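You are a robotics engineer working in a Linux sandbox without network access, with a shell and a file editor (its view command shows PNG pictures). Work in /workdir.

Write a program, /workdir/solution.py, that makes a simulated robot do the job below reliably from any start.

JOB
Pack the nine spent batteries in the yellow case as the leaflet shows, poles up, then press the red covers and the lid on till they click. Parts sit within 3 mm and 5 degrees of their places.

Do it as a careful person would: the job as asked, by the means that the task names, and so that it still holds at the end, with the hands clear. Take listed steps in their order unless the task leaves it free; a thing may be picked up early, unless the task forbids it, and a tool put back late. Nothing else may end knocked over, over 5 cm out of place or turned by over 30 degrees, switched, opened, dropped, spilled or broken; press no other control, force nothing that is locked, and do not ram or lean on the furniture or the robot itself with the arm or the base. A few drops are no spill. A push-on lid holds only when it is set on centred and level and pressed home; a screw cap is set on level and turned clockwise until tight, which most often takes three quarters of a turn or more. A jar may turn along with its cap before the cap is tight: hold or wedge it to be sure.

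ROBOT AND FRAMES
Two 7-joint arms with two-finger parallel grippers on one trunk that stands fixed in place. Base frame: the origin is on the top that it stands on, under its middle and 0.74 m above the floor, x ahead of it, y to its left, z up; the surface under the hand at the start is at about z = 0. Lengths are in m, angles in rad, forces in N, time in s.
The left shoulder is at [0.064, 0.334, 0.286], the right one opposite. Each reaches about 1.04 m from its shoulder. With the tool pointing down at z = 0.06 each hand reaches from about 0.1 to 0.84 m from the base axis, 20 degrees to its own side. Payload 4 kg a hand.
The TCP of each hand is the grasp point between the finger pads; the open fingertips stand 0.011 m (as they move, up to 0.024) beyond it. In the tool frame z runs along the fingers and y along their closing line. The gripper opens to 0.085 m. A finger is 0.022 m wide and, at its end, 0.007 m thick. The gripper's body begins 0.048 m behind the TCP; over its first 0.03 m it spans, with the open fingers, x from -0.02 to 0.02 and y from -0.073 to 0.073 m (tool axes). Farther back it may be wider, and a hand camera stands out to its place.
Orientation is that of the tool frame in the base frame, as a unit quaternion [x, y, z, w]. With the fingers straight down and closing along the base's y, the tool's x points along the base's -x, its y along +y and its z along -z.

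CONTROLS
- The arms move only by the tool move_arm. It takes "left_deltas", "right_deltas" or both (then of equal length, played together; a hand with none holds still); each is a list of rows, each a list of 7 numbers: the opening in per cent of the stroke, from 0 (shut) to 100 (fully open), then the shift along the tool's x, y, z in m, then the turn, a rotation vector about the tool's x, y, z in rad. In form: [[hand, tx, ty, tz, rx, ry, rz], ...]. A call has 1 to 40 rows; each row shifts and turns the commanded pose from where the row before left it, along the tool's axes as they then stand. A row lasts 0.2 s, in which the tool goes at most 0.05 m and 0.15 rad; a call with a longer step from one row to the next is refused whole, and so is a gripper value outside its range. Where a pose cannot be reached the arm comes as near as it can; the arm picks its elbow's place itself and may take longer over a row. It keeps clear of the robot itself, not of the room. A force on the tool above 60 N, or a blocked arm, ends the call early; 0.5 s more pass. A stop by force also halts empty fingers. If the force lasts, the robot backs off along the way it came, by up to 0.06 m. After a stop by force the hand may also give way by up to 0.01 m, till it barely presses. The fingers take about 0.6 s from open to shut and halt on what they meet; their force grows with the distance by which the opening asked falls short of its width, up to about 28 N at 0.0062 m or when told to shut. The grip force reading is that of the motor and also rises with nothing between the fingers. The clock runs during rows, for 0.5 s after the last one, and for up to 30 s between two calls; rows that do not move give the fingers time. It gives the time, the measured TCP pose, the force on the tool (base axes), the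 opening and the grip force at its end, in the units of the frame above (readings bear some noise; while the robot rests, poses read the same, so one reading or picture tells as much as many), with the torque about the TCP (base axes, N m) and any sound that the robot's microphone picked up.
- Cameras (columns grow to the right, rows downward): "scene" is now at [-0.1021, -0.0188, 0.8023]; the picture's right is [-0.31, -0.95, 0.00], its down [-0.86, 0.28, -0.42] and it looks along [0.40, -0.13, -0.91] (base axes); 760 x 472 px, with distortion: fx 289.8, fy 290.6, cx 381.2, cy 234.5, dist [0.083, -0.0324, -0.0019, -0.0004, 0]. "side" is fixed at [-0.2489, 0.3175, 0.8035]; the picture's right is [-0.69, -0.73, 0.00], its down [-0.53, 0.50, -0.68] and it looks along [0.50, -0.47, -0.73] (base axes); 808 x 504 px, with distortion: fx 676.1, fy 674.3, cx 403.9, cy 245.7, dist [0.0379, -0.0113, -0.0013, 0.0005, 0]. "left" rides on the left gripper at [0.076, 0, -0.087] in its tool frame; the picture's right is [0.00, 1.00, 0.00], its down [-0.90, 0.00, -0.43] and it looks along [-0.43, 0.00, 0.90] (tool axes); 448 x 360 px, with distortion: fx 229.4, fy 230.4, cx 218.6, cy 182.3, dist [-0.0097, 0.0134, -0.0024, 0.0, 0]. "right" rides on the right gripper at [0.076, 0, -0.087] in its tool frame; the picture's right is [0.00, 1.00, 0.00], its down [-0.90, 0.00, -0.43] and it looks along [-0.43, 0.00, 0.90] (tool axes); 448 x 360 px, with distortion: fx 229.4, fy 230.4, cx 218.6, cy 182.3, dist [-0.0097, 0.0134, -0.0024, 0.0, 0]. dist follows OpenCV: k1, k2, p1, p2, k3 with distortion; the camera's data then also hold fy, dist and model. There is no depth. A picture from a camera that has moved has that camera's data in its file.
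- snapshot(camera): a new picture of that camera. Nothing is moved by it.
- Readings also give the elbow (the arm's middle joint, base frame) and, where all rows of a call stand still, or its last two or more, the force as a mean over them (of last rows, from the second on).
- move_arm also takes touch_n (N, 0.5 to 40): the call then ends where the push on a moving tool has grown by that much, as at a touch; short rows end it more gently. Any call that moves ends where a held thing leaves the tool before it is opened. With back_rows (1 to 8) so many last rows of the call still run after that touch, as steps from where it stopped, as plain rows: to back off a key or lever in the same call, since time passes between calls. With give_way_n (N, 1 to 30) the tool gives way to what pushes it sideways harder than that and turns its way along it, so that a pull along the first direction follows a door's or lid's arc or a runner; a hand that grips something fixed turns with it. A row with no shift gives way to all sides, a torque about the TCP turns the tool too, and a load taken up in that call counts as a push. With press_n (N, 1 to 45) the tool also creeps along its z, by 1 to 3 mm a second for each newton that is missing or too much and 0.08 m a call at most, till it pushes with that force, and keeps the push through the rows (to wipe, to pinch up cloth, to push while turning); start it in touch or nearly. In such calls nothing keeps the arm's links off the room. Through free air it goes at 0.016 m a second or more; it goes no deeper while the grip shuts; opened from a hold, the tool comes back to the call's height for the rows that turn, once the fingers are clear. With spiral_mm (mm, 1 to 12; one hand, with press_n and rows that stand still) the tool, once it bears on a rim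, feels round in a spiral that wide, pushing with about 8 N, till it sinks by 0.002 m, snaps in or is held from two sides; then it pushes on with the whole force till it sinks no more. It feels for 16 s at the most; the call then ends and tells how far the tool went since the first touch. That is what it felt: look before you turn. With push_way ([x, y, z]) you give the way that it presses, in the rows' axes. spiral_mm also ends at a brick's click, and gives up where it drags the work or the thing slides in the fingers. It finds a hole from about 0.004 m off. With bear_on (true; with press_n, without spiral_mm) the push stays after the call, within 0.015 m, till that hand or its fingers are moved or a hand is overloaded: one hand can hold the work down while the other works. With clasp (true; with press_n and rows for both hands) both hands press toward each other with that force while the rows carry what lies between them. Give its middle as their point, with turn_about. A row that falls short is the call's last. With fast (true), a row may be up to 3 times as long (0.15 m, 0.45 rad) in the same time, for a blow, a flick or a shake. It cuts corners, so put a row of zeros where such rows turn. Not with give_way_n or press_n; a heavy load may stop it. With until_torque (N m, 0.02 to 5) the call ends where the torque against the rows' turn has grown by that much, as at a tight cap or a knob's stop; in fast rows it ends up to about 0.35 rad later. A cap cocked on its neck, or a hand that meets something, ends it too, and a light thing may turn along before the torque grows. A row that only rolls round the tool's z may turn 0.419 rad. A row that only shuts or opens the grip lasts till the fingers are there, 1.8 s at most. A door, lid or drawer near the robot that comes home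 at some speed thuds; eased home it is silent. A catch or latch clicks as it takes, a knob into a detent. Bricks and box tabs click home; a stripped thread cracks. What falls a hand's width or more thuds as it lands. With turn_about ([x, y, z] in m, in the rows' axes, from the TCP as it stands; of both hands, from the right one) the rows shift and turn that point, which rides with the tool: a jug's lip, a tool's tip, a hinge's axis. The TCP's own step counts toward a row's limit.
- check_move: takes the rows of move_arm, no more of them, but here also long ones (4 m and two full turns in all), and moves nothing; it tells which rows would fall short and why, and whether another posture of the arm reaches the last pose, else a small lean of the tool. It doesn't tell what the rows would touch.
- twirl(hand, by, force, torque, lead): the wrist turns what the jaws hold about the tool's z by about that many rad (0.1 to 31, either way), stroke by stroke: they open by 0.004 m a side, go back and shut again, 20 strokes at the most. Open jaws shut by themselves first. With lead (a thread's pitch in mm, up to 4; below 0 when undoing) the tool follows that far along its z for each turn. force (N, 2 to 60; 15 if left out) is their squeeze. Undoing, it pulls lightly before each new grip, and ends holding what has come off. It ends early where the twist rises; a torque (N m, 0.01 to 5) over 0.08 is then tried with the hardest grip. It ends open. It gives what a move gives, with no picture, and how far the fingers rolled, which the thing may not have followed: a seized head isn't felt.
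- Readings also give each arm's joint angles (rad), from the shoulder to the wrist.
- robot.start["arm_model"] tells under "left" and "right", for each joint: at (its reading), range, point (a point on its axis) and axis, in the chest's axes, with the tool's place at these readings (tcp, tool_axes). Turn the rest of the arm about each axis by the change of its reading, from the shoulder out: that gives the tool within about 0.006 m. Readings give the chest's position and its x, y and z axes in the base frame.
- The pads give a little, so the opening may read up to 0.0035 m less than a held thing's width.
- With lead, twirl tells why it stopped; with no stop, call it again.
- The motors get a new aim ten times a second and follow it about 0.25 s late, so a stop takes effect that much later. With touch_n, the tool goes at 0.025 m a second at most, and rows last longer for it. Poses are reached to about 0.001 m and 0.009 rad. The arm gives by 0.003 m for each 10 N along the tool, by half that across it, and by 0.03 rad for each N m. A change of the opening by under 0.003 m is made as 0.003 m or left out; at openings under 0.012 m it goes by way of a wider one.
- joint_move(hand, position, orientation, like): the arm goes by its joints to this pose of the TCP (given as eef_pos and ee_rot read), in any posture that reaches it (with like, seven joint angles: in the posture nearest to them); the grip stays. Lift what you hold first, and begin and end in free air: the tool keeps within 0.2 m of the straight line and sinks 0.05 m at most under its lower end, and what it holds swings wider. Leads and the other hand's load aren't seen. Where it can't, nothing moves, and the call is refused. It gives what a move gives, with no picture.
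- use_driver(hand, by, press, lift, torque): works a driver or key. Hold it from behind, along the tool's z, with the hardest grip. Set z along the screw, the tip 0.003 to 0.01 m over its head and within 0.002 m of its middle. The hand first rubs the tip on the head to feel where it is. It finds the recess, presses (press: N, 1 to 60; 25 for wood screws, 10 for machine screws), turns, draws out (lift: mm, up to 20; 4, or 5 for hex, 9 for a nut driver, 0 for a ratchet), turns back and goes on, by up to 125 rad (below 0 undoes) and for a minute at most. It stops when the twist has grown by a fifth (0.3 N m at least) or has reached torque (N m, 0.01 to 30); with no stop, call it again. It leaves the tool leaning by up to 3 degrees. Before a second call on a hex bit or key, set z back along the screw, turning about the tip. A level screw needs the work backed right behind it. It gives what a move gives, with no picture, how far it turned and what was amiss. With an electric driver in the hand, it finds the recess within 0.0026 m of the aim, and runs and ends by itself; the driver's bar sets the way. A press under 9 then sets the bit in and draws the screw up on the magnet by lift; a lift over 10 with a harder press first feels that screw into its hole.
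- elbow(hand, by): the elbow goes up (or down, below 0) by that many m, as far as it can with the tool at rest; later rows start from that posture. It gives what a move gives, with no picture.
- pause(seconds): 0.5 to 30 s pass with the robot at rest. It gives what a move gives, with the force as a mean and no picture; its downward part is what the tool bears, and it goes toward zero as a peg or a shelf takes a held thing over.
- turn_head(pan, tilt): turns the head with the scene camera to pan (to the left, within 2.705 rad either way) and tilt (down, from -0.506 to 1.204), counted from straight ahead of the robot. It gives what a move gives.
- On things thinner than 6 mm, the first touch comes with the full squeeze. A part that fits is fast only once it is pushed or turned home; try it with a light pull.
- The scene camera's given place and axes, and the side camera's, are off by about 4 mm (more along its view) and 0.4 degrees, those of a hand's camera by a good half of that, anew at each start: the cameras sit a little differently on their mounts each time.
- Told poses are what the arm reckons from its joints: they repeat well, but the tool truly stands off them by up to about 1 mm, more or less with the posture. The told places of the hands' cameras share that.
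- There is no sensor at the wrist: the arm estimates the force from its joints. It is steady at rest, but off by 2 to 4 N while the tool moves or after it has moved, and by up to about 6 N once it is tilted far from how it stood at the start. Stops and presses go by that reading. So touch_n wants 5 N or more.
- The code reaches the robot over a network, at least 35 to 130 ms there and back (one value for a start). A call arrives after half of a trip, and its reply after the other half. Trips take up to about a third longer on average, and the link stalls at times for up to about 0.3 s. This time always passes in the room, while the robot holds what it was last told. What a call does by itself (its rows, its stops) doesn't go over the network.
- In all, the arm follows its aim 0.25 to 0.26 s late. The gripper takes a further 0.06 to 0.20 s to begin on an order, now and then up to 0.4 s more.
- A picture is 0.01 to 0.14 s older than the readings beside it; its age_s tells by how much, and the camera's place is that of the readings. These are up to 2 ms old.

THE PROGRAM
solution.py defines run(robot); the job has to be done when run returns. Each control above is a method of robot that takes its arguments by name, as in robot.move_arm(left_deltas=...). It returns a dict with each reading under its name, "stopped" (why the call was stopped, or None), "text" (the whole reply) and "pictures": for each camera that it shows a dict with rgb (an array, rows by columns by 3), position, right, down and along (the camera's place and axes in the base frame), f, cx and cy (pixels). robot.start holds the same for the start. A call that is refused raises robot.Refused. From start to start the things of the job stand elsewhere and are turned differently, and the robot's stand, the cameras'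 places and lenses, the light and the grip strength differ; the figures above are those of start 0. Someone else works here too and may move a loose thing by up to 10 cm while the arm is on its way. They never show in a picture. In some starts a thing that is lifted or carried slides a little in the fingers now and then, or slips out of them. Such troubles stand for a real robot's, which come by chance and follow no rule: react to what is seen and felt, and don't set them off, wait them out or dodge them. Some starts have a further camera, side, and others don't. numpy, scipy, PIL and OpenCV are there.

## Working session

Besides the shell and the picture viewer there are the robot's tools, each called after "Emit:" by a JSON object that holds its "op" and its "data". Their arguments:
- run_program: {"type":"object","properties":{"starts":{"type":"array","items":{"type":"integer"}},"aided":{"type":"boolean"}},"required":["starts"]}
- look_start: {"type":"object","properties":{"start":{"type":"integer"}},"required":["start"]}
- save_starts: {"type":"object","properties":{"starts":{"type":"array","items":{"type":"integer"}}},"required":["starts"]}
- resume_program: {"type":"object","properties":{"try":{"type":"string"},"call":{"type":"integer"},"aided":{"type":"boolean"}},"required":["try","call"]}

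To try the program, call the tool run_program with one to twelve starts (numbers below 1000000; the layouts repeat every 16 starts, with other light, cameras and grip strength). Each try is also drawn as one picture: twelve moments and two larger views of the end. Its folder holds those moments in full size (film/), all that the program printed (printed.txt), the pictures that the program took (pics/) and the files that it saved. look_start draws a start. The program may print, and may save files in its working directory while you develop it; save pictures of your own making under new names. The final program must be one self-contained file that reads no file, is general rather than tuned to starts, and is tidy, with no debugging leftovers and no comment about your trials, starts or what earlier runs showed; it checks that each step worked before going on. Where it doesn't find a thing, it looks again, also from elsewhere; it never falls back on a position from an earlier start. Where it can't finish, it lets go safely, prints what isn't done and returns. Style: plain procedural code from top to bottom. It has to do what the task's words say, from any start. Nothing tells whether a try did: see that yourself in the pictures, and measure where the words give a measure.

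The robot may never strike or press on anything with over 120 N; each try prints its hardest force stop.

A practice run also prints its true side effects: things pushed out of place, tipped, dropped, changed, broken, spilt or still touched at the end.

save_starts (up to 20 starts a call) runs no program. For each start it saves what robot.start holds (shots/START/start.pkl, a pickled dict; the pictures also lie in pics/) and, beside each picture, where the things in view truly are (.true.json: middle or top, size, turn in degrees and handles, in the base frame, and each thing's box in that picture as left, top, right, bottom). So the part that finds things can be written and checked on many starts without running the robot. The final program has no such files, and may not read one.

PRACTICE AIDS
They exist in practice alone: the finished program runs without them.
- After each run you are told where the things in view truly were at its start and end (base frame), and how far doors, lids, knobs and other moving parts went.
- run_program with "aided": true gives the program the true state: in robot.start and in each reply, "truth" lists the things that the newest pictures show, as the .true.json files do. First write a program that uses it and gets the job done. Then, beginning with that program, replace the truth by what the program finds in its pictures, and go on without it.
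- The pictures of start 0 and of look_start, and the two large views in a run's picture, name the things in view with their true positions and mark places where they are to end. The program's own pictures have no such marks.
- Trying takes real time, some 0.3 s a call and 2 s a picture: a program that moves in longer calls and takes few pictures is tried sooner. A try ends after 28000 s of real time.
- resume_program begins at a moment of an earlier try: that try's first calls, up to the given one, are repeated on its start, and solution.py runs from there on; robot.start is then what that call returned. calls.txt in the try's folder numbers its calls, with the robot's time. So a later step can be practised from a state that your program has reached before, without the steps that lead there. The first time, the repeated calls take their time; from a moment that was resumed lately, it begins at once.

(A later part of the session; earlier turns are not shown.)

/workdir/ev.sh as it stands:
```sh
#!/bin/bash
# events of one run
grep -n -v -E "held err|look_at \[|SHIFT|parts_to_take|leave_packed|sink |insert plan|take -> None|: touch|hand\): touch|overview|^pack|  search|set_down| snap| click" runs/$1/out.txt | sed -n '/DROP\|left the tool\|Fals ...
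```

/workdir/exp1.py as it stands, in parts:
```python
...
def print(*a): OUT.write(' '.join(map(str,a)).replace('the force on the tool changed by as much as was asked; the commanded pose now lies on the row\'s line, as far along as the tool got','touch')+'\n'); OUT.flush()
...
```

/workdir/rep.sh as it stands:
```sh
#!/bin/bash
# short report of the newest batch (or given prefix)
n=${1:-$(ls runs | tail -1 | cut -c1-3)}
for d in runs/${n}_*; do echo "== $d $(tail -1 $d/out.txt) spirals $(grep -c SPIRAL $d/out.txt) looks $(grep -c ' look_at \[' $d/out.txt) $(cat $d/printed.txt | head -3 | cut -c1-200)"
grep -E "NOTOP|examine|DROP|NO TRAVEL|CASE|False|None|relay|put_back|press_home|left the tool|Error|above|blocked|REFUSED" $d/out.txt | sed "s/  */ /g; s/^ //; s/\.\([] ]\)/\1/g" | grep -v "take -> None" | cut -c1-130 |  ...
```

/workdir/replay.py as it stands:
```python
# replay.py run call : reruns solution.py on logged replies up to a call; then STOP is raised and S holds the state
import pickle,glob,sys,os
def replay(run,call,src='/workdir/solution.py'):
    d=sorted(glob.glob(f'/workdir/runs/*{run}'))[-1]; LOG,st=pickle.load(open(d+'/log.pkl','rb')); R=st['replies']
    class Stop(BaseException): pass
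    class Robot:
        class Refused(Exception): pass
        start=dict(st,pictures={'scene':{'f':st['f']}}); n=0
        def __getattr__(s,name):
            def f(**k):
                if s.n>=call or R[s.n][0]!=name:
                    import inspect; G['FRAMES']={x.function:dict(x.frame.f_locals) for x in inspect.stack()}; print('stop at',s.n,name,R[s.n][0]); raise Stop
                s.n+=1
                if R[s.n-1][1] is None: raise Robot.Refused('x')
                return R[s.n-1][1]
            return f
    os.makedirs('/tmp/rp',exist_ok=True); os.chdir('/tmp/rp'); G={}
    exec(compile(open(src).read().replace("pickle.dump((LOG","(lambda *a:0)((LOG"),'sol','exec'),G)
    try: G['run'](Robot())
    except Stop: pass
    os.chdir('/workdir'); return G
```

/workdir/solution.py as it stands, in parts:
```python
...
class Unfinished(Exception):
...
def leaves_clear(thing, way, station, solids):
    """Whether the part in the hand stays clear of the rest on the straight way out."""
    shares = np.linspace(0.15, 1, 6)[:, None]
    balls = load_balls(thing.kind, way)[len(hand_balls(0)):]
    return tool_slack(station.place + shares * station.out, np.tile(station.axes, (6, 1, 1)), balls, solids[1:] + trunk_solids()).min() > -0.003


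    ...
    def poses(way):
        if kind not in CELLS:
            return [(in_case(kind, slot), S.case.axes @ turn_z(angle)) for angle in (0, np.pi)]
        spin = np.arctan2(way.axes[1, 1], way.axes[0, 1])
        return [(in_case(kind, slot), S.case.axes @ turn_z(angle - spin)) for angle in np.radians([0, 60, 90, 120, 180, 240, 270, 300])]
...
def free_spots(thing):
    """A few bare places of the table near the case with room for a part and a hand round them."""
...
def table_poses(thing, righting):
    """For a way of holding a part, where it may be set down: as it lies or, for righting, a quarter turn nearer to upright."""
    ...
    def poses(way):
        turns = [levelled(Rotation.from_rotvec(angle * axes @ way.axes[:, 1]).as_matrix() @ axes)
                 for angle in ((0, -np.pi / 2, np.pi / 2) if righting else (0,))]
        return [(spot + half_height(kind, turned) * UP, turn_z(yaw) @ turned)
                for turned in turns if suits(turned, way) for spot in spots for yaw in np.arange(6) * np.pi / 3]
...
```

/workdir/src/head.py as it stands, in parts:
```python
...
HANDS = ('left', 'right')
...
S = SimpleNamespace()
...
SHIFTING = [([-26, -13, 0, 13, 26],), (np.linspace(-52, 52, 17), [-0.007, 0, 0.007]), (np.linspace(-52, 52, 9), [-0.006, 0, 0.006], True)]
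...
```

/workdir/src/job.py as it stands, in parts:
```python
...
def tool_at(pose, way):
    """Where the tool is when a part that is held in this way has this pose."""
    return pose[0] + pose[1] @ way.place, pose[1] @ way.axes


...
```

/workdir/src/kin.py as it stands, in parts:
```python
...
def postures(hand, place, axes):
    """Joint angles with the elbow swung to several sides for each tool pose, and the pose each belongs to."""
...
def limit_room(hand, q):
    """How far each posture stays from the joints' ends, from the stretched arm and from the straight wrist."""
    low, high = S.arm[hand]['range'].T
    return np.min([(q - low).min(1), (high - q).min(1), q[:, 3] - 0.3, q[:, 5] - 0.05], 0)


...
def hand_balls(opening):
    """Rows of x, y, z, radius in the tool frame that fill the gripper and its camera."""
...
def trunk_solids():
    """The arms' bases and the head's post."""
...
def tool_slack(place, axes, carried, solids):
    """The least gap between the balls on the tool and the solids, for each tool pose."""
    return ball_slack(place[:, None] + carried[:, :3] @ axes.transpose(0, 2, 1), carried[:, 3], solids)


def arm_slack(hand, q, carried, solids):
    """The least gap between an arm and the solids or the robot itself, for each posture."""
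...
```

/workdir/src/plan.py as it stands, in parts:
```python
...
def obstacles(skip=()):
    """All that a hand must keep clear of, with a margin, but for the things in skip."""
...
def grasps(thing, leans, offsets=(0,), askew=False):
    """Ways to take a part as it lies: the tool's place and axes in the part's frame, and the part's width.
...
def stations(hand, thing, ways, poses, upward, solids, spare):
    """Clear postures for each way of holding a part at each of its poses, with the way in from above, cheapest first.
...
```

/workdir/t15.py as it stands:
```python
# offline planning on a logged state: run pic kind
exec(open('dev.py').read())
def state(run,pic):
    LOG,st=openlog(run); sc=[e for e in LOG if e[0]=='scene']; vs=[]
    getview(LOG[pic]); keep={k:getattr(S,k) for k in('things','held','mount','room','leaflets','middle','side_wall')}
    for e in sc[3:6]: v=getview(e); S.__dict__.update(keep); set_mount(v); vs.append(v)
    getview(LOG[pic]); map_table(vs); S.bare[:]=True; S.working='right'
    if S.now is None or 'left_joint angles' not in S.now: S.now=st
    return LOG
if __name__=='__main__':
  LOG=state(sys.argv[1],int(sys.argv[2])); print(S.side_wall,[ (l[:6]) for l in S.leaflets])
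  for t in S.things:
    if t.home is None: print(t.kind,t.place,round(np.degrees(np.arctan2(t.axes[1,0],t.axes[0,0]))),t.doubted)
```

Emit:
{"op": "run_program", "data": {"starts": [1,2,3,5,6,7,9,10], "aided": true}}

```text
start 1: the program ran to its end; ended at 894 s after 521 calls; force stops 0; side effects: none; picture: runs/026_start1/film.png
truly, at the start (base frame, m): battery case middle [0.302, -0.479, 0.017], turned -89.0 degrees; large round battery middle [0.311, -0.312, 0.031], turned -25.0 degrees; large round battery middle [0.338, -0.223, 0.031], turned 87.0 degrees; large round battery middle [0.23, -0.284, 0.031], turned -169.0 degrees; medium round battery middle [0.466, -0.288, 0.025], turned 166.0 degrees; medium round battery middle [0.114, -0.409, 0.025], turned -115.0 degrees; block battery middle [0.398, -0.728, 0.024], turned -118.0 degrees; block battery middle [0.101, -0.562, 0.024], turned -6.0 degrees; block battery middle [0.331, -0.695, 0.024], turned -3.0 degrees; block battery middle [0.449, -0.676, 0.024], turned -100.0 degrees; pole cover middle [0.431, -0.624, 0.007], turned 128.0 degrees; pole cover middle [0.148, -0.659, 0.007], turned 35.0 degrees; pole cover middle [0.513, -0.755, 0.007], turned 166.0 degrees; pole cover middle [0.252, -0.669, 0.007], turned -64.0 degrees; battery case lid middle [0.443, -0.455, 0.043], turned -90.0 degrees; centring cone middle [0.428, 0.02, 0.027], turned -90.0 degrees
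truly, at the end (base frame, m): battery case middle [0.302, -0.479, 0.017], turned -89.0 degrees; large round battery middle [0.328, -0.392, 0.039], turned -40.0 degrees; large round battery middle [0.328, -0.437, 0.039], turned 27.0 degrees; large round battery middle [0.329, -0.485, 0.039], turned 86.0 degrees; medium round battery middle [0.329, -0.529, 0.033], turned 106.0 degrees; medium round battery middle [0.329, -0.569, 0.033], turned -115.0 degrees; block battery middle [0.268, -0.452, 0.032], turned -89.0 degrees; block battery middle [0.269, -0.564, 0.032], turned -89.0 degrees; block battery middle [0.268, -0.508, 0.032], turned 91.0 degrees; block battery middle [0.267, -0.395, 0.032], turned 91.0 degrees; pole cover middle [0.269, -0.564, 0.053], turned -89.0 degrees; pole cover middle [0.268, -0.452, 0.053], turned 91.0 degrees; pole cover middle [0.268, -0.508, 0.053], turned 91.0 degrees; pole cover middle [0.267, -0.395, 0.053], turned 91.0 degrees; battery case lid middle [0.302, -0.479, 0.059], turned -89.0 degrees

start 2: the program ran to its end; ended at 1295 s after 777 calls; force stops 0; side effects: none; picture: runs/026_start2/film.png
truly, at the start (base frame, m): battery case middle [0.3, -0.15, 0.017], turned -93.0 degrees; large round battery middle [0.213, 0.045, 0.031], turned -23.0 degrees; large round battery middle [0.367, 0.072, 0.031], turned 115.0 degrees; large round battery middle [0.215, 0.152, 0.031], turned -166.0 degrees; medium round battery middle [0.456, 0.126, 0.025], turned -40.0 degrees; medium round battery middle [0.297, 0.131, 0.025], turned 14.0 degrees; block battery middle [0.463, -0.403, 0.024], turned -82.0 degrees; block battery middle [0.098, -0.206, 0.024], turned -170.0 degrees; block battery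 middle [0.52, -0.481, 0.024], turned 147.0 degrees; block battery middle [0.252, -0.381, 0.024], turned -174.0 degrees; pole cover middle [0.334, -0.421, 0.007], turned -75.0 degrees; pole cover middle [0.188, -0.207, 0.007], turned -145.0 degrees; pole cover middle [0.436, -0.329, 0.007], turned 122.0 degrees; pole cover middle [0.146, -0.435, 0.007], turned 42.0 degrees; battery case lid middle [0.451, -0.159, 0.043], turned -91.0 degrees; battery leaflet middle [0.627, -0.155, 0.133], turned -90.0 degrees
truly, at the end (base frame, m): battery case middle [0.299, -0.149, 0.017], turned -93.0 degrees; large round battery middle [0.328, -0.11, 0.039], turned -56.0 degrees; large round battery middle [0.326, -0.157, 0.039], turned 94.0 degrees; large round battery middle [0.331, -0.063, 0.039], turned 146.0 degrees; medium round battery middle [0.324, -0.2, 0.033], turned -118.0 degrees; medium round battery middle [0.321, -0.24, 0.033], turned -63.0 degrees; block battery middle [0.27, -0.063, 0.032], turned 87.0 degrees; block battery middle [0.262, -0.231, 0.032], turned 87.0 degrees; block battery middle [0.264, -0.175, 0.032], turned 87.0 degrees; block battery middle [0.267, -0.119, 0.032], turned -93.0 degrees; pole cover middle [0.27, -0.063, 0.053], turned -93.0 degrees; pole cover middle [0.267, -0.119, 0.053], turned -93.0 degrees; pole cover middle [0.264, -0.175, 0.053], turned 87.0 degrees; pole cover middle [0.131, -0.502, 0.011], turned -46.0 degrees; battery case lid middle [0.451, -0.159, 0.043], turned -91.0 degrees
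Not done: no further cover can be found. Still to be put in: 2 cover, 1 lid

start 3: the program ran to its end; ended at 1133 s after 643 calls; force stops 0; side effects: none; picture: runs/026_start3/film.png
truly, at the start (base frame, m): battery case middle [0.238, -0.105, 0.017], turned -90.0 degrees; large round battery middle [0.112, 0.17, 0.031], turned -11.0 degrees; large round battery middle [0.206, 0.129, 0.031], turned 153.0 degrees; large round battery middle [0.27, 0.096, 0.031], turned 125.0 degrees; medium round battery middle [0.104, -0.097, 0.025], turned 116.0 degrees; medium round battery middle [0.394, 0.121, 0.025], turned 121.0 degrees; block battery middle [0.404, -0.33, 0.024], turned -106.0 degrees; block battery middle [0.331, -0.335, 0.024], turned 74.0 degrees; block battery middle [0.228, -0.401, 0.024], turned 77.0 degrees; block battery middle [0.24, -0.348, 0.024], turned -91.0 degrees; pole cover middle [0.134, -0.17, 0.007], turned 169.0 degrees; pole cover middle [0.156, -0.383, 0.007], turned -75.0 degrees; pole cover middle [0.447, -0.383, 0.007], turned -65.0 degrees; pole cover middle [0.351, -0.394, 0.007], turned 78.0 degrees; battery case lid middle [0.38, -0.072, 0.043], turned -87.0 degrees; battery leaflet middle [0.569, -0.094, 0.133], turned -90.0 degrees
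truly, at the end (base frame, m): battery case middle [0.238, -0.105, 0.017], turned -90.0 degrees; large round battery middle [0.265, -0.111, 0.039], turned -25.0 degrees; large round battery middle [0.265, -0.064, 0.039], turned 108.0 degrees; large round battery middle [0.265, -0.017, 0.039], turned 125.0 degrees; medium round battery middle [0.265, -0.155, 0.033], turned -112.0 degrees; medium round battery middle [0.265, -0.194, 0.033], turned 26.0 degrees; block battery middle [0.204, -0.021, 0.032], turned -90.0 degrees; block battery middle [0.204, -0.077, 0.032], turned 90.0 degrees; block battery middle [0.204, -0.189, 0.032], turned 89.0 degrees; block battery middle [0.204, -0.133, 0.032], turned -90.0 degrees; pole cover middle [0.204, -0.133, 0.053], turned 90.0 degrees; pole cover middle [0.204, -0.189, 0.053], turned -91.0 degrees; pole cover middle [0.204, -0.021, 0.053], turned 90.0 degrees; pole cover middle [0.204, -0.077, 0.053], turned 90.0 degrees; battery case lid middle [0.238, -0.105, 0.059], turned -90.0 degrees

start 5: the program ran to its end; ended at 1130 s after 574 calls; force stops 0; side effects: none; picture: runs/026_start5/film.png
truly, at the start (base frame, m): battery case middle [0.241, -0.1, 0.017], turned -88.0 degrees; large round battery middle [0.081, -0.116, 0.031], turned 138.0 degrees; large round battery middle [0.149, 0.077, 0.031], turned 141.0 degrees; large round battery middle [0.364, 0.091, 0.031], turned -112.0 degrees; medium round battery middle [0.371, 0.189, 0.025], turned -66.0 degrees; medium round battery middle [0.306, 0.168, 0.025], turned -67.0 degrees; block battery middle [0.197, -0.279, 0.024], turned 27.0 degrees; block battery middle [0.266, -0.341, 0.024], turned -26.0 degrees; block battery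 middle [0.149, -0.335, 0.024], turned 47.0 degrees; block battery middle [0.247, -0.254, 0.024], turned -17.0 degrees; pole cover middle [0.21, 0.055, 0.007], turned -97.0 degrees; pole cover middle [0.336, -0.321, 0.007], turned -157.0 degrees; pole cover middle [0.123, -0.176, 0.007], turned 24.0 degrees; pole cover middle [0.499, -0.368, 0.007], turned -61.0 degrees; battery case lid middle [0.386, -0.108, 0.043], turned -89.0 degrees; battery leaflet middle [0.577, -0.105, 0.133], turned -90.0 degrees
truly, at the end (base frame, m): battery case middle [0.24, -0.098, 0.017], turned -88.0 degrees; large round battery middle [0.268, -0.103, 0.039], turned 170.0 degrees; large round battery middle [0.265, -0.009, 0.039], turned 145.0 degrees; large round battery middle [0.266, -0.056, 0.039], turned -122.0 degrees; medium round battery middle [0.269, -0.147, 0.033], turned -140.0 degrees; medium round battery middle [0.27, -0.187, 0.033], turned -136.0 degrees; block battery middle [0.207, -0.128, 0.032], turned 92.0 degrees; block battery middle [0.206, -0.071, 0.032], turned -88.0 degrees; block battery middle [0.046, -0.07, 0.009], turned 81.0 degrees; block battery middle [0.203, -0.016, 0.032], turned -88.0 degrees; pole cover middle [0.21, 0.055, 0.007], turned -97.0 degrees; pole cover middle [0.336, -0.321, 0.007], turned -157.0 degrees; pole cover middle [0.123, -0.176, 0.007], turned 24.0 degrees; pole cover middle [0.499, -0.368, 0.007], turned -61.0 degrees; battery case lid middle [0.386, -0.108, 0.043], turned -89.0 degrees
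Not done: a block cannot be taken or put in its place. Still to be put in: 1 block, 4 cover, 1 lid

start 6: the program ran to its end; ended at 892 s after 521 calls; force stops 0; side effects: none; picture: runs/026_start6/film.png
truly, at the start (base frame, m): battery case middle [0.242, -0.1, 0.017], turned -90.0 degrees; large round battery middle [0.05, -0.112, 0.031], turned -172.0 degrees; large round battery middle [0.478, 0.153, 0.031], turned 100.0 degrees; large round battery middle [0.392, 0.098, 0.031], turned 145.0 degrees; medium round battery middle [0.285, 0.131, 0.025], turned -2.0 degrees; medium round battery middle [0.059, 0.066, 0.025], turned -72.0 degrees; block battery middle [0.253, -0.262, 0.024], turned 14.0 degrees; block battery middle [0.303, -0.299, 0.024], turned 100.0 degrees; block battery middle [0.431, -0.421, 0.024], turned -84.0 degrees; block battery middle [0.147, -0.076, 0.024], turned 73.0 degrees; pole cover middle [0.225, -0.325, 0.007], turned 74.0 degrees; pole cover middle [-0.012, -0.237, 0.007], turned -15.0 degrees; pole cover middle [0.36, -0.289, 0.007], turned -135.0 degrees; pole cover middle [0.284, -0.416, 0.007], turned -27.0 degrees; battery case lid middle [0.396, -0.066, 0.043], turned -93.0 degrees; battery leaflet middle [0.577, -0.105, 0.133], turned -90.0 degrees
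truly, at the end (base frame, m): battery case middle [0.241, -0.1, 0.017], turned -90.0 degrees; large round battery middle [0.268, -0.107, 0.039], turned -129.0 degrees; large round battery middle [0.268, -0.06, 0.039], turned 25.0 degrees; large round battery middle [0.269, -0.013, 0.039], turned 116.0 degrees; medium round battery middle [0.268, -0.151, 0.033], turned -2.0 degrees; medium round battery middle [0.267, -0.191, 0.033], turned -71.0 degrees; block battery middle [0.208, -0.016, 0.032], turned 89.0 degrees; block battery middle [0.207, -0.072, 0.032], turned 90.0 degrees; block battery middle [0.207, -0.184, 0.032], turned -90.0 degrees; block battery middle [0.207, -0.128, 0.032], turned 90.0 degrees; pole cover middle [0.207, -0.072, 0.053], turned 90.0 degrees; pole cover middle [0.207, -0.128, 0.053], turned 90.0 degrees; pole cover middle [0.208, -0.016, 0.053], turned -91.0 degrees; pole cover middle [0.207, -0.184, 0.053], turned -90.0 degrees; battery case lid middle [0.241, -0.1, 0.059], turned -90.0 degrees

start 7: the program ran to its end; ended at 1109 s after 649 calls; force stops 0; side effects: none; picture: runs/026_start7/film.png
truly, at the start (base frame, m): battery case middle [0.235, -0.085, 0.017], turned -93.0 degrees; large round battery middle [0.387, 0.101, 0.031], turned -135.0 degrees; large round battery middle [0.098, 0.049, 0.031], turned 121.0 degrees; large round battery middle [0.109, -0.106, 0.031], turned 109.0 degrees; medium round battery middle [0.43, 0.202, 0.025], turned 108.0 degrees; medium round battery middle [0.251, 0.155, 0.025], turned -119.0 degrees; block battery middle [0.268, -0.326, 0.024], turned 4.0 degrees; block battery middle [0.382, -0.35, 0.024], turned -123.0 degrees; block battery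 middle [0.131, -0.235, 0.024], turned -166.0 degrees; block battery middle [0.485, -0.348, 0.024], turned -125.0 degrees; pole cover middle [0.382, -0.401, 0.007], turned -165.0 degrees; pole cover middle [0.151, -0.381, 0.007], turned -18.0 degrees; pole cover middle [0.197, -0.327, 0.007], turned 67.0 degrees; pole cover middle [0.248, -0.269, 0.007], turned 135.0 degrees; battery case lid middle [0.387, -0.151, 0.043], turned -89.0 degrees; battery leaflet middle [0.577, -0.105, 0.133], turned -90.0 degrees
truly, at the end (base frame, m): battery case middle [0.234, -0.085, 0.017], turned -93.0 degrees; large round battery middle [0.264, -0.045, 0.039], turned -138.0 degrees; large round battery middle [0.261, -0.092, 0.039], turned 148.0 degrees; large round battery middle [0.267, 0.001, 0.039], turned 120.0 degrees; medium round battery middle [0.256, -0.176, 0.033], turned 104.0 degrees; medium round battery middle [0.258, -0.136, 0.033], turned -174.0 degrees; block battery middle [0.202, -0.055, 0.032], turned 86.0 degrees; block battery middle [0.195, -0.167, 0.032], turned -94.0 degrees; block battery middle [0.199, -0.111, 0.032], turned 87.0 degrees; block battery middle [0.206, 0.002, 0.032], turned -94.0 degrees; pole cover middle [0.199, -0.111, 0.053], turned 87.0 degrees; pole cover middle [0.195, -0.167, 0.053], turned -94.0 degrees; pole cover middle [0.202, -0.055, 0.053], turned 86.0 degrees; pole cover middle [0.206, 0.002, 0.053], turned 86.0 degrees; battery case lid middle [0.234, -0.085, 0.059], turned -94.0 degrees

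start 9: the program ran to its end; ended at 922 s after 543 calls; force stops 0; side effects: none; picture: runs/026_start9/film.png
truly, at the start (base frame, m): battery case middle [0.301, -0.104, 0.017], turned -89.0 degrees; large round battery middle [0.325, 0.106, 0.031], turned 118.0 degrees; large round battery middle [0.218, -0.278, 0.031], turned 62.0 degrees; large round battery middle [0.12, 0.011, 0.031], turned 80.0 degrees; medium round battery middle [0.188, -0.188, 0.025], turned -152.0 degrees; medium round battery middle [0.439, 0.115, 0.025], turned 150.0 degrees; block battery middle [0.358, -0.283, 0.024], turned 5.0 degrees; block battery middle [0.458, -0.405, 0.024], turned -165.0 degrees; block battery middle [0.256, -0.359, 0.024], turned -49.0 degrees; block battery middle [0.364, -0.362, 0.024], turned 45.0 degrees; pole cover middle [0.535, -0.377, 0.007], turned -33.0 degrees; pole cover middle [0.15, -0.341, 0.007], turned -58.0 degrees; pole cover middle [0.204, -0.396, 0.007], turned 91.0 degrees; pole cover middle [0.471, -0.293, 0.007], turned 22.0 degrees; battery case lid middle [0.443, -0.105, 0.043], turned -90.0 degrees; battery leaflet middle [0.627, -0.105, 0.133], turned -90.0 degrees
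truly, at the end (base frame, m): battery case middle [0.301, -0.104, 0.017], turned -89.0 degrees; large round battery middle [0.326, -0.062, 0.039], turned 119.0 degrees; large round battery middle [0.327, -0.109, 0.039], turned 143.0 degrees; large round battery middle [0.327, -0.016, 0.039], turned 21.0 degrees; medium round battery middle [0.328, -0.193, 0.033], turned -137.0 degrees; medium round battery middle [0.328, -0.153, 0.033], turned 105.0 degrees; block battery middle [0.266, -0.076, 0.032], turned 90.0 degrees; block battery middle [0.267, -0.132, 0.032], turned 90.0 degrees; block battery middle [0.268, -0.188, 0.032], turned -90.0 degrees; block battery middle [0.266, -0.02, 0.032], turned 91.0 degrees; pole cover middle [0.266, -0.076, 0.053], turned -90.0 degrees; pole cover middle [0.267, -0.132, 0.053], turned -90.0 degrees; pole cover middle [0.268, -0.188, 0.053], turned 90.0 degrees; pole cover middle [0.266, -0.02, 0.053], turned 91.0 degrees; battery case lid middle [0.301, -0.104, 0.059], turned -89.0 degrees

start 10: the program ran to its end; ended at 853 s after 492 calls; force stops 0; side effects: none; picture: runs/026_start10/film.png
truly, at the start (base frame, m): battery case middle [0.289, -0.164, 0.017], turned -93.0 degrees; large round battery middle [0.373, 0.097, 0.031], turned 164.0 degrees; large round battery middle [0.166, 0.037, 0.031], turned 50.0 degrees; large round battery middle [0.364, 0.016, 0.031], turned 34.0 degrees; medium round battery middle [0.186, -0.09, 0.025], turned -30.0 degrees; medium round battery middle [0.213, 0.156, 0.025], turned -40.0 degrees; block battery middle [0.147, -0.151, 0.024], turned 59.0 degrees; block battery middle [0.237, -0.368, 0.024], turned -8.0 degrees; block battery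 middle [0.316, -0.342, 0.024], turned 147.0 degrees; block battery middle [0.194, -0.48, 0.024], turned 85.0 degrees; pole cover middle [0.171, -0.377, 0.007], turned 144.0 degrees; pole cover middle [0.111, -0.21, 0.007], turned 46.0 degrees; pole cover middle [0.381, -0.345, 0.007], turned -21.0 degrees; pole cover middle [0.391, -0.456, 0.007], turned -137.0 degrees; battery case lid middle [0.443, -0.176, 0.043], turned -87.0 degrees; battery leaflet middle [0.625, -0.16, 0.133], turned -90.0 degrees
truly, at the end (base frame, m): battery case middle [0.289, -0.164, 0.017], turned -93.0 degrees; large round battery middle [0.318, -0.124, 0.039], turned 115.0 degrees; large round battery middle [0.321, -0.077, 0.039], turned 3.0 degrees; large round battery middle [0.316, -0.171, 0.039], turned 48.0 degrees; medium round battery middle [0.314, -0.215, 0.033], turned 12.0 degrees; medium round battery middle [0.312, -0.255, 0.033], turned 118.0 degrees; block battery middle [0.259, -0.078, 0.032], turned 87.0 degrees; block battery middle [0.254, -0.191, 0.032], turned -93.0 degrees; block battery middle [0.256, -0.134, 0.032], turned 88.0 degrees; block battery middle [0.252, -0.246, 0.032], turned 87.0 degrees; pole cover middle [0.252, -0.246, 0.053], turned 87.0 degrees; pole cover middle [0.254, -0.191, 0.053], turned 87.0 degrees; pole cover middle [0.259, -0.078, 0.053], turned 87.0 degrees; pole cover middle [0.256, -0.134, 0.053], turned -92.0 degrees; battery case lid middle [0.289, -0.164, 0.059], turned -93.0 degrees
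```

```bash
cd /workdir && ./ev.sh 026_start2 | sed -n '/DROP cover/,$p' | head -75
```

```text
156:DROP cover -0.36 [ 0.188 -0.208 0.122]
157: find_dropped cover [ 0.188 -0.209 0.122] # 397 cpu 35
159: pic101 NEW cover[ 176 -226 6]up-1 m0.62 d0.26 err[-0.3 0.8 0.5] tilt0 yaw-0
162: examine pic106 cover[ 176 -226 6]up-1 m0.68 -> cover[ 176 -226 6]up1 m0.51 err[-0.6 0.5 0.5] tilt0 yaw1
171: # 436 move_arm SPIRAL r [271.6 -61.5 72.9] F [-7.9, -13.3, 11.0] w 0.031 
188: pic119 DOUBT cover[ 435 -329 6]up1 err[ 0.5 -0.5 0.5] tilt0 yaw-0
193: # 483 move_arm SPIRAL r [ 262.3 -172.9 74.8] F [1.1, -1.9, 0.7] w 0.022 : it sank and bears again, or is held from two sides; the comma
199: examine pic124 cover[ 264 -176 53]up1 m0.43 -> REJECTED err[-0.3 0.6 -0.5] tilt0 yaw-0
202:DROP cover -0.4 [ 0.182 -0.403 0.124]
203: # 513 move_arm l [ 181.6 -403.1 124.4] F [-0.2, 1.5, -2.0] w 0.0425 thud
204: find_dropped cover [ 0.181 -0.402 0.124] # 518 cpu 41
286:finish # 775 cpu 58
287:END calls 777 time 1294.5 cpu 58
```

```bash
cd /workdir && ./ev.sh 026_start5 | grep -v NEW | tail -22; ./rep.sh 026 0 | cut -c1-100; grep -c -E "REFUSED|NO TRAVEL" runs/026_*/out.txt | tr '\n' ' '
```

```text
323: examine pic144 block[-144 -41 8]up0 m0.40 -> REJECTED err[189.9 -29.8 0.5] tilt90 yaw-89
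324: examine pic144 block[-144 -41 8]up0 m0.40 -> REJECTED err[189.9 -29.8 0.5] tilt90 yaw-89
325: examine pic144 block[-144 -41 8]up0 m0.40 -> REJECTED err[189.9 -29.8 0.5] tilt90 yaw-89
326: examine pic144 block[-144 -41 8]up0 m0.40 -> REJECTED err[189.9 -29.8 0.5] tilt90 yaw-89
327: examine pic144 block[-144 -41 8]up0 m0.40 -> REJECTED err[189.9 -29.8 0.5] tilt90 yaw-89
328: examine pic144 block[-144 -41 8]up0 m0.40 -> REJECTED err[189.9 -29.8 0.5] tilt90 yaw-89
329: examine pic144 block[-144 -41 8]up0 m0.40 -> REJECTED err[189.9 -29.8 0.5] tilt90 yaw-89
330: examine pic144 block[-144 -41 8]up0 m0.40 -> REJECTED err[189.9 -29.8 0.5] tilt90 yaw-89
331: examine pic144 block[-144 -41 8]up0 m0.40 -> REJECTED err[189.9 -29.8 0.5] tilt90 yaw-89
346: pic154 GONE block[-138 329 13]up0 err[ 183.2 -399.5 -4 ] tilt90 yaw12
347: examine pic154 block[-139 309 24]up-1 m0.37 -> REJECTED err[ 184 -379.9 -15 ] tilt90 yaw-69
348: relay block[-139 309 24]up-1 # 572 cpu 255
352: relay block[-139 309 24]up-1 # 572 cpu 270
356: relay block[-139 309 24]up-1 # 572 cpu 286
360: relay block[-139 309 24]up-1 # 572 cpu 298
364: relay block[-139 309 24]up-1 # 572 cpu 316
368: relay block[-139 309 24]up-1 # 572 cpu 333
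372: relay block[-139 309 24]up-1 # 572 cpu 344
376: relay block[-139 309 24]up-1 # 572 cpu 361
380: relay block[-139 309 24]up-1 # 572 cpu 378
383:finish # 572 cpu 391
384:END calls 574 time 1130.1 cpu 391
== runs/026_start1 END calls 521 time 893.5 cpu 53 spirals 4 looks 21 
== runs/026_start10 END calls 492 time 852.9 cpu 41 spirals 2 looks 15 
== runs/026_start2 END calls 777 time 1294.5 cpu 58 spirals 3 looks 81 Not done: no further cover ca
== runs/026_start3 END calls 643 time 1132.7 cpu 57 spirals 5 looks 15 
== runs/026_start5 END calls 574 time 1130.1 cpu 391 spirals 2 looks 36 Not done: a block cannot be 
== runs/026_start6 END calls 521 time 891.9 cpu 72 spirals 2 looks 26 
== runs/026_start7 END calls 649 time 1109.2 cpu 64 spirals 2 looks 24 
== runs/026_start9 END calls 543 time 921.6 cpu 42 spirals 0 looks 25 
runs/026_start1/out.txt:0 runs/026_start10/out.txt:1 runs/026_start2/out.txt:0 runs/026_start3/out.txt:0 runs/026_start5/out.txt:0 runs/026_start6/out.txt:0 runs/026_start7/out.txt:0 runs/026_start9/out.txt:0 
```

```bash
cd /workdir && c(){ sed "s/  */ /g; s/stopped in row . (.* hand)//; s/\.\([] ]\)/\1/g" | cut -c1-130; }; sed -n '184,216p' runs/026_start2/out.txt | c; echo; grep -n -A22 "DROP block" runs/026_start5/out.txt | c | tail -32; grep -n -E "NEW|GONE" runs/026_start5/out.txt | tail -22 | c;  grep -E "REFUSED|NO TRAVEL" runs/026_start10/out.txt
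```

```text
pack cover 2 # 464 cpu 38
 parts_to_take cover # 464 cpu 38
 take cover[ 435 -330 6]up1 [99] # 464 cpu 39
 close_in cover[ 435 -330 6]up1 plan(right lean 0 cost 3.0) # 469 cpu 39
 pic119 DOUBT cover[ 435 -329 6]up1 err[ 0.5 -0.5 0.5] tilt0 yaw-0
 insert plan(right lean 0 cost 3.0) 2 # 477 cpu 39
 pic120 held err[-0.3 -1.5 0.2] tilt1 yaw-0 case err[-0.7 0.7 0.5] tilt0 yaw-0
 sink right cover [ 0.264 -0.175 0.074] # 480 cpu 39
 # 482 move_arm r [ 264.8 -174.3 77.8] F [-1.4, -0.2, 0.9] w 0.022 : touch 
 # 483 move_arm SPIRAL r [ 262.3 -172.9 74.8] F [1.1, -1.9, 0.7] w 0.022 : it sank and bears again, or is held from two sides; the
 # 484 move_arm r [ 263.4 -173.2 74.4] F [0.1, -1.8, 3.6] w 0.022 : touch 
 leave_packed right [0 0 0.048] 2 # 484 cpu 39
 # 485 move_arm r [ 263.7 -173.4 73.3] F [-2.6, -2.4, 1.9] w 0.022 : touch snap
pack cover 3 # 489 cpu 39
 parts_to_take cover # 489 cpu 39
 examine pic124 cover[ 264 -176 53]up1 m0.43 -> REJECTED err[-0.3 0.6 -0.5] tilt0 yaw-0
 take cover[ 144 -436 6]up1 [9] # 498 cpu 41
 close_in cover[ 144 -436 6]up1 plan(left lean 24 cost 5.8) # 503 cpu 41
DROP cover -0.4 [ 0.182 -0.403 0.124]
 # 513 move_arm l [ 181.6 -403.1 124.4] F [-0.2, 1.5, -2.0] w 0.0425 thud
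 find_dropped cover [ 0.181 -0.402 0.124] # 518 cpu 41
 look_at [ 0.181 -0.402 0.02 ] # 518 cpu 41
 look_at [ 0.181 -0.402 0.02 ] # 522 cpu 41
 look_at [ 0.181 -0.402 0.02 ] # 528 cpu 41
 search_afresh cover # 531 cpu 42
 overview # 531 cpu 42
 search [1] # 539 cpu 42
 look_at [ 0.303 -0.15 0.02 ] # 539 cpu 42
 look_at [ 0.218 -0.023 0.02 ] # 543 cpu 42
 look_at [ 0.394 -0.001 0.02 ] # 546 cpu 42
 look_at [ 0.137 -0.212 0.02 ] # 549 cpu 43
 look_at [ 0.214 -0.047 0.02 ] # 552 cpu 43
 look_at [ 0.219 -0.386 0.02 ] # 555 cpu 43

149:DROP block 0.33 [ 0.092 -0.09 0.147]
150- find_dropped block [ 0.092 -0.09 0.147] # 356 cpu 31
151- look_at [ 0.092 -0.09 0.02 ] # 356 cpu 31
152- pic94 NEW block[ 45 -69 8]up0 m0.28 d0.28 ? err[ 0.4 -1.1 0.5] tilt90 yaw1
153- pic94 NEW block[-141 96 24]up-1 m0.24 d0.43 ? err[ 186.2 -166.5 -15 ] tilt90 yaw-85
154- look_at [ 0.092 -0.09 0.02 ] # 359 cpu 32
155- look_at [ 0.092 -0.09 0.02 ] # 363 cpu 33
156- pic96 NEW block[-143 -239 8]up0 m0.33 d0.47 ? err[188.3 168.9 0.5] tilt90 yaw79
157- pic96 NEW block[-201 -93 13]up0 m0.20 d0.49 ? err[246.1 22.6 -4 ] tilt90 yaw81
158- pic96 NEW block[-118 174 24]up-1 m0.22 d0.49 ? err[ 163.1 -244.7 -15 ] tilt90 yaw-65
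159- examine pic96 block[-143 -239 8]up0 m0.33 -> REJECTED err[188.3 168.9 0.5] tilt90 yaw79
160- examine pic96 block[-143 -239 8]up0 m0.33 -> REJECTED err[188.3 168.9 0.5] tilt90 yaw79
161- examine pic96 block[-143 -239 8]up0 m0.33 -> REJECTED err[188.3 168.9 0.5] tilt90 yaw79
162- examine pic96 block[-143 -239 8]up0 m0.33 -> REJECTED err[188.3 168.9 0.5] tilt90 yaw79
163- examine pic96 block[-143 -239 8]up0 m0.33 -> REJECTED err[188.3 168.9 0.5] tilt90 yaw79
164- examine pic96 block[-143 -239 8]up0 m0.33 -> REJECTED err[188.3 168.9 0.5] tilt90 yaw79
165- examine pic96 block[-143 -239 8]up0 m0.33 -> REJECTED err[188.3 168.9 0.5] tilt90 yaw79
166- examine pic96 block[-143 -239 8]up0 m0.33 -> REJECTED err[188.3 168.9 0.5] tilt90 yaw79
167- examine pic96 block[-143 -239 8]up0 m0.33 -> REJECTED err[188.3 168.9 0.5] tilt90 yaw79
168- examine pic96 block[-143 -239 8]up0 m0.33 -> REJECTED err[188.3 168.9 0.5] tilt90 yaw79
169- search_afresh block # 369 cpu 39
170- overview # 369 cpu 39
171- search [1] # 377 cpu 39
174: pic101 NEW block[-144 -41 8]up0 m0.40 d0.52 err[189.9 -29.8 0.5] tilt90 yaw-89
175: pic101 NEW block[ 68 -87 24]up-1 m0.25 d0.32 ? err[-23 16.5 -15 ] tilt90 yaw-61
176: pic101 NEW block[-162 -206 13]up0 m0.23 d0.51 ? err[207.7 135.3 -4 ] tilt90 yaw81
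202: pic107 NEW block[ 45 -70 8]up0 m0.33 d0.26 err[ 0.1 -0.3 0.5] tilt90 yaw2
203: pic107 NEW block[ 127 -469 8]up0 m0.25 d0.42 ? err[ 79.6 340 23.5] tilt0 yaw6
204: pic107 GONE block[ 45 -69 8]up0 err[ 0.4 -1.1 0.5] tilt90 yaw1
231: pic123 GONE block[ 68 -87 24]up-1 err[-23 16.5 -15 ] tilt90 yaw-61
234: pic125 NEW block[267 330 8]up0 m0.31 d0.45 ? err[ -64.9 -346.9 23.5] tilt0 yaw-22
237: pic127 NEW block[236 355 8]up0 m0.30 d0.54 ? err[ -33.8 -371.4 23.5] tilt0 yaw-38
238: pic127 NEW block[292 232 24]up-1 m0.17 d0.40 ? err[ -89.5 -248.4 8 ] tilt0 yaw-23
240: pic128 NEW block[240 323 8]up0 m0.32 d0.33 err[ -37.8 -339.5 23.5] tilt0 yaw-86
241: pic128 GONE block[267 330 8]up0 err[ -64.9 -346.9 23.5] tilt0 yaw-22
242: pic131 NEW block[237 301 24]up-1 m0.22 d0.21 ? err[ -34.4 -317.3 8 ] tilt0 yaw-33
243: pic131 NEW block[-138 329 13]up0 m0.31 d0.52 ? err[ 183.2 -399.5 -4 ] tilt90 yaw12
259: pic136 NEW block[-132 216 24]up-1 m0.31 d0.49 err[ 177.2 -286.5 -15 ] tilt90 yaw-60
285: pic137 GONE block[-118 174 24]up-1 err[ 163.1 -244.7 -15 ] tilt90 yaw-65
305: pic143 NEW block[-136 147 24]up-1 m0.37 d0.45 err[ 181.1 -217.4 -15 ] tilt90 yaw-71
340: pic152 NEW block[ 518 -322 13]up0 m0.26 d0.22 ? err[-311.3 193.9 19 ] tilt0 yaw2
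341: pic152 NEW block[ 477 -468 8]up0 m0.24 d0.33 ? err[-270.5 339.5 23.5] tilt0 yaw2
343: pic153 NEW block[ 86 -468 8]up0 m0.24 d0.41 ? err[120.9 339.3 23.5] tilt0 yaw11
345: pic154 NEW block[-139 309 24]up-1 m0.37 d0.46 err[ 184 -379.9 -15 ] tilt90 yaw-69
346: pic154 GONE block[-138 329 13]up0 err[ 183.2 -399.5 -4 ] tilt90 yaw12
REFUSED joint_move it found no way there; nothing moved [ 0.674  0.593  0.042  2.023 -1.082  0.822  2.393] [ 0.504  0.726  0.133  1.942 -1.129  1.126 -0.506]
```

```bash
cd /workdir && c(){ sed "s/  */ /g; s/stopped in row . (.* hand)//; s/\.\([] ]\)/\1/g" | cut -c1-130; }; sed -n '149,$p' runs/026_start5/out.txt | grep -E "examine|relay|take " | c | uniq -c | head -24; echo; grep -h examine runs/026_*/out.txt runs/025_*/out.txt | grep -v "start5" | c | uniq | awk '{print}' | grep -E "REJECTED|err\[ ?-?[0-9]{2,}|m0\.[23][0-9] err" | grep -v "\[-1[0-9][0-9]" | head -30
```

```text
     10  examine pic96 block[-143 -239 8]up0 m0.33 -> REJECTED err[188.3 168.9 0.5] tilt90 yaw79
      1  take -> None
      1  parts_to_take block # 384 cpu 41
      1  examine pic101 block[-144 -41 8]up0 m0.40 -> REJECTED err[189.9 -29.8 0.5] tilt90 yaw-89
      1  relay block[-144 -41 8]up0 # 384 cpu 42
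      1  take block[-144 -41 8]up0 [148] # 384 cpu 43
      1  take -> None
      1  parts_to_take block # 393 cpu 50
     10  examine pic102 block[-144 -41 8]up0 m0.40 -> REJECTED err[189.9 -29.8 0.5] tilt90 yaw-89
      1  examine pic110 block[ 45 -70 8]up0 m0.33 -> block[ 46 -69 8]up0 m0.39 err[-0.4 -1.1 0.5] tilt90 yaw2
      1  relay block[ 46 -69 8]up0 # 421 cpu 62
      1  relay -> False
      1  parts_to_take block # 421 cpu 63
      1  examine pic113 block[ 46 -69 8]up0 m0.39 -> block[ 47 -64 8]up0 m0.36 err[-1.4 -6.2 0.5] tilt90 yaw16
      1  relay block[ 47 -64 8]up0 # 430 cpu 65
      1  relay -> False
      1  parts_to_take block # 430 cpu 66
      1  examine pic116 block[ 47 -64 8]up0 m0.36 -> block[ 50 -56 8]up0 m0.32 err[ -4.7 -14.7 0.5] tilt90 yaw48
      1  relay block[ 50 -56 8]up0 # 442 cpu 68
      1  relay -> False
      1  parts_to_take block # 442 cpu 69
      1  examine pic119 block[ 50 -56 8]up0 m0.32 -> REJECTED err[ -4.7 -14.7 0.5] tilt90 yaw48
      9  examine pic119 block[-144 -41 8]up0 m0.40 -> REJECTED err[189.9 -29.8 0.5] tilt90 yaw-89
      1  examine pic131 block[240 323 8]up0 m0.32 -> block[237 301 24]up-1 m0.22 err[ -34.4 -317.3 8 ] tilt0 yaw-33 block[-138 329 13]up0 

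 examine pic29 large cell[362 2 30]up1 m0.40 -> large cell[362 2 30]up1 m0.32 err[-0.9 -0.2 0.5] tilt0
 examine pic48 large cell[352 17 30]up1 m0.34 -> large cell[353 17 30]up1 m0.39 err[-0.4 0.4 0.5] tilt0
 examine pic67 medium cell[222 141 13]up0 m0.22 -> medium cell[221 140 13]up0 m0.39 err[-0.5 0 -0 ] tilt90
 examine pic75 block[ 160 -121 8]up-0 m0.48 -> block[ 161 -120 8]up0 m0.31 err[-0.3 -0.1 0.5] tilt90 yaw-0
 examine pic124 cover[ 264 -176 53]up1 m0.43 -> REJECTED err[-0.3 0.6 -0.5] tilt0 yaw-0
 examine pic44 medium cell[344 120 13]up0 m0.32 -> medium cell[345 119 13]up0 m0.32 err[-0.4 -0.6 -0 ] tilt90
 examine pic56 medium cell[ 103 -161 13]up0 m0.39 -> medium cell[ 104 -161 13]up0 m0.35 err[-0.1 -0.7 -0 ] tilt90
 examine pic65 medium cell[ 123 -161 13]up0 m0.28 -> medium cell[ 123 -160 13]up0 m0.33 err[-0.9 -0.5 -0 ] tilt90
 examine pic77 medium cell[130 169 25]up1 m0.70 -> medium cell[134 168 25]up1 m0.35 err[-0.1 -0.2 0 ] tilt0
 examine pic88 medium cell[130 149 24]up1 m0.51 -> medium cell[131 151 25]up1 m0.38 err[-1.5 -0.9 0 ] tilt0
 examine pic26 large cell[362 70 30]up1 m0.36 -> large cell[362 69 30]up1 m0.34 err[-1.4 0.5 0.5] tilt0
 examine pic110 block[ 45 -70 8]up0 m0.33 -> block[ 46 -69 8]up0 m0.39 err[-0.4 -1.1 0.5] tilt90 yaw2
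 examine pic113 block[ 46 -69 8]up0 m0.39 -> block[ 47 -64 8]up0 m0.36 err[-1.4 -6.2 0.5] tilt90 yaw16
 examine pic116 block[ 47 -64 8]up0 m0.36 -> block[ 50 -56 8]up0 m0.32 err[ -4.7 -14.7 0.5] tilt90 yaw48
 examine pic119 block[ 50 -56 8]up0 m0.32 -> REJECTED err[ -4.7 -14.7 0.5] tilt90 yaw48
 examine pic40 large cell[386 119 30]up1 m0.49 -> large cell[386 119 30]up1 m0.37 err[-0 -0.7 0.5] tilt0
 examine pic108 block[454 89 13]up0 m0.42 -> block[454 88 13]up0 m0.30 err[-0.6 1.1 -0 ] tilt90 yaw-16
 examine pic137 cover[205 1 53]up1 m0.51 -> REJECTED err[ 0.5 0.1 -0.5] tilt0 yaw-0
 examine pic97 block[ 286 -291 8]up0 m0.43 -> block[ 286 -291 8]up0 m0.37 err[-0.5 0.5 0.5] tilt90 yaw1
 examine pic78 large cell[230 49 30]up1 m0.64 -> large cell[233 48 30]up1 m0.38 err[0.1 0.5 0.5] tilt0
```

```bash
cd /workdir && cat > t26.py <<'EOF'
__name__='x'
exec(open('t15.py').read())
LOG=state('026_start5',111)
t=[t for t in S.things if t.kind=='block' and abs(t.place[0]-.046)<.01][0]; print(t.place,t.axes.T)
solids=obstacles([t])
for stage in SHIFTING:
    ways=grasps(t,*stage); P=np.array([tool_at((t.place,t.axes),w)[0] for w in ways]); A=np.array([tool_at((t.place,t.axes),w)[1] for w in ways])
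    sl=np.array([tool_slack(P[i:i+1],A[i:i+1],hand_balls(w.width+.016),solids+trunk_solids())[0] for i,w in enumerate(ways)])
    print(len(ways),(sl>0).sum(),[len(stations(h,t,ways,lambda w:[(t.place,t.axes)],False,solids,.016)) for h in HANDS])
    for i in np.argsort(-sl)[:4]:
        q,ix=postures('right',P[i:i+1],A[i:i+1]); print('  ',sl[i].round(4),A[i][:,2],ways[i].width,len(q),limit_room('right',q) if len(q) else '',arm_slack('right',q,hand_balls(ways[i].width+.016),solids[1:]) if len(q) else '')
EOF
python3 t26.py
```

```text
[ 0.046 -0.069  0.009] [[-0.197 -0.98  -0.   ]
 [ 0.    -0.     1.   ]
 [-0.98   0.197  0.   ]]
20 0 [0, 0]
   -0.0053 [-0.43   0.086 -0.899] 0.026 5 [-0.02   0.041  0.088  0.044  0.097] [-0.005 -0.005 -0.005 -0.044 -0.005]
   -0.0053 [-0.43   0.086 -0.899] 0.026 5 [0.071 0.053 0.089 0.045 0.097] [-0.005 -0.005 -0.005 -0.044 -0.005]
   -0.0087 [-0.221  0.044 -0.974] 0.026 5 [ 0.044  0.019  0.064 -0.077  0.071] [-0.017 -0.017 -0.017 -0.026 -0.017]
   -0.0087 [-0.221  0.044 -0.974] 0.026 5 [0.044 0.025 0.064 0.017 0.013] [-0.017 -0.017 -0.017 -0.026 -0.017]
204 0 [0, 0]
   -0.0021 [-0.43   0.086 -0.899] 0.026 5 [-0.032  0.035  0.082  0.038  0.091] [-0.008 -0.008 -0.008 -0.052 -0.008]
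   -0.0021 [-0.43   0.086 -0.899] 0.026 5 [0.065 0.047 0.082 0.038 0.091] [-0.008 -0.008 -0.008 -0.052 -0.008]
   -0.0036 [-0.527  0.106 -0.843] 0.026 5 [-0.071  0.078  0.111  0.069  0.121] [-0.008 -0.008 -0.008 -0.008 -0.008]
   -0.0036 [-0.527  0.106 -0.843] 0.026 5 [0.095 0.078 0.111 0.069 0.121] [-0.008 -0.008 -0.008 -0.008 -0.008]
648 37 [45, 0]
   0.006 [-0.159  0.159 -0.974] 0.048 5 [-0.073 -0.093 -0.053 -0.101 -0.046] [-0.004 -0.004 -0.004 -0.008 -0.004]
   0.006 [-0.159  0.159 -0.974] 0.048 5 [-0.085 -0.104 -0.065 -0.112 -0.057] [ 0.     0.     0.    -0.015  0.   ]
   0.006 [-0.159  0.159 -0.974] 0.048 5 [-0.095 -0.114 -0.075 -0.123 -0.068] [ 0.004  0.004  0.004 -0.022  0.004]
   0.0053 [-0.195  0.112 -0.974] 0.04 5 [-0.036 -0.055 -0.015 -0.063 -0.009] [ 0.002  0.002  0.002 -0.029  0.002]
```

```bash
cd /workdir && cat > t27.py <<'EOF'
from replay import *
G=replay('026_start5',421,'/workdir/runs/026_start5/solution.py'); globals().update(G)
t=[t for t in S.things if t.kind=='block' and abs(t.place[0]-.046)<.01][0]; print(t.place,free_spots(t),S.front_edge,S.bare.mean())
solids=obstacles([t]); ways=grasps(t,*SHIFTING[2]); poses=table_poses(t,False)
takes=stations('left',t,ways,lambda w:[(t.place,t.axes)],False,solids,.016); print(len(takes))
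for k in takes[:45:5]: print(k.q,k.axes[:,2],ways[k.way].width,len(poses(ways[k.way])),leaves_clear(t,ways[k.way],k,solids))
EOF
time python3 t27.py
```

```text
stop at 421 joint_move joint_move
[ 0.046 -0.069  0.009] [array([0.16, 0.15, 0.  ]), array([0.22, 0.15, 0.  ]), array([0.3 , 0.11, 0.  ]), array([0.36, 0.09, 0.  ]), array([0.28, 0.17, 0.  ]), array([0.35, 0.15, 0.  ])] -0.125 0.9031973539140022
45
[ 1.463  0.604  0.026  1.698 -0.178  1.028 -0.549] [-0.159  0.159 -0.974] 0.048 36 False
[ 1.548  0.647  0.008  1.617 -0.064  1.1   -0.197] [-0.058  0.217 -0.974] 0.055 36 False
[ 1.363  0.769  0.026  1.446 -0.259  1.329 -0.442] [-0.31   0.31  -0.899] 0.048 36 False
[ 1.299  0.712  0.04   1.564 -0.347  1.233 -0.564] [-0.38   0.219 -0.899] 0.04 36 False
[ 0.737  0.946 -1.211  1.734  0.715  1.164 -1.612] [-0.195  0.112 -0.974] 0.04 36 False
[ 1.37   0.759  0.027  1.467 -0.263  1.317  2.699] [-0.31   0.31  -0.899] 0.048 36 False
[ 1.033  0.865 -0.578  1.409  0.138  1.319 -0.784] [-0.31   0.31  -0.899] 0.048 36 False
[ 0.836  1.052 -1.077  1.42   0.515  1.41  -1.118] [-0.31   0.31  -0.899] 0.048 36 False
[ 0.838  1.057 -1.071  1.399  0.515  1.422 -1.105] [-0.31   0.31  -0.899] 0.048 36 False
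real	0m55.540s
user	0m56.049s
sys	0m0.438s
```

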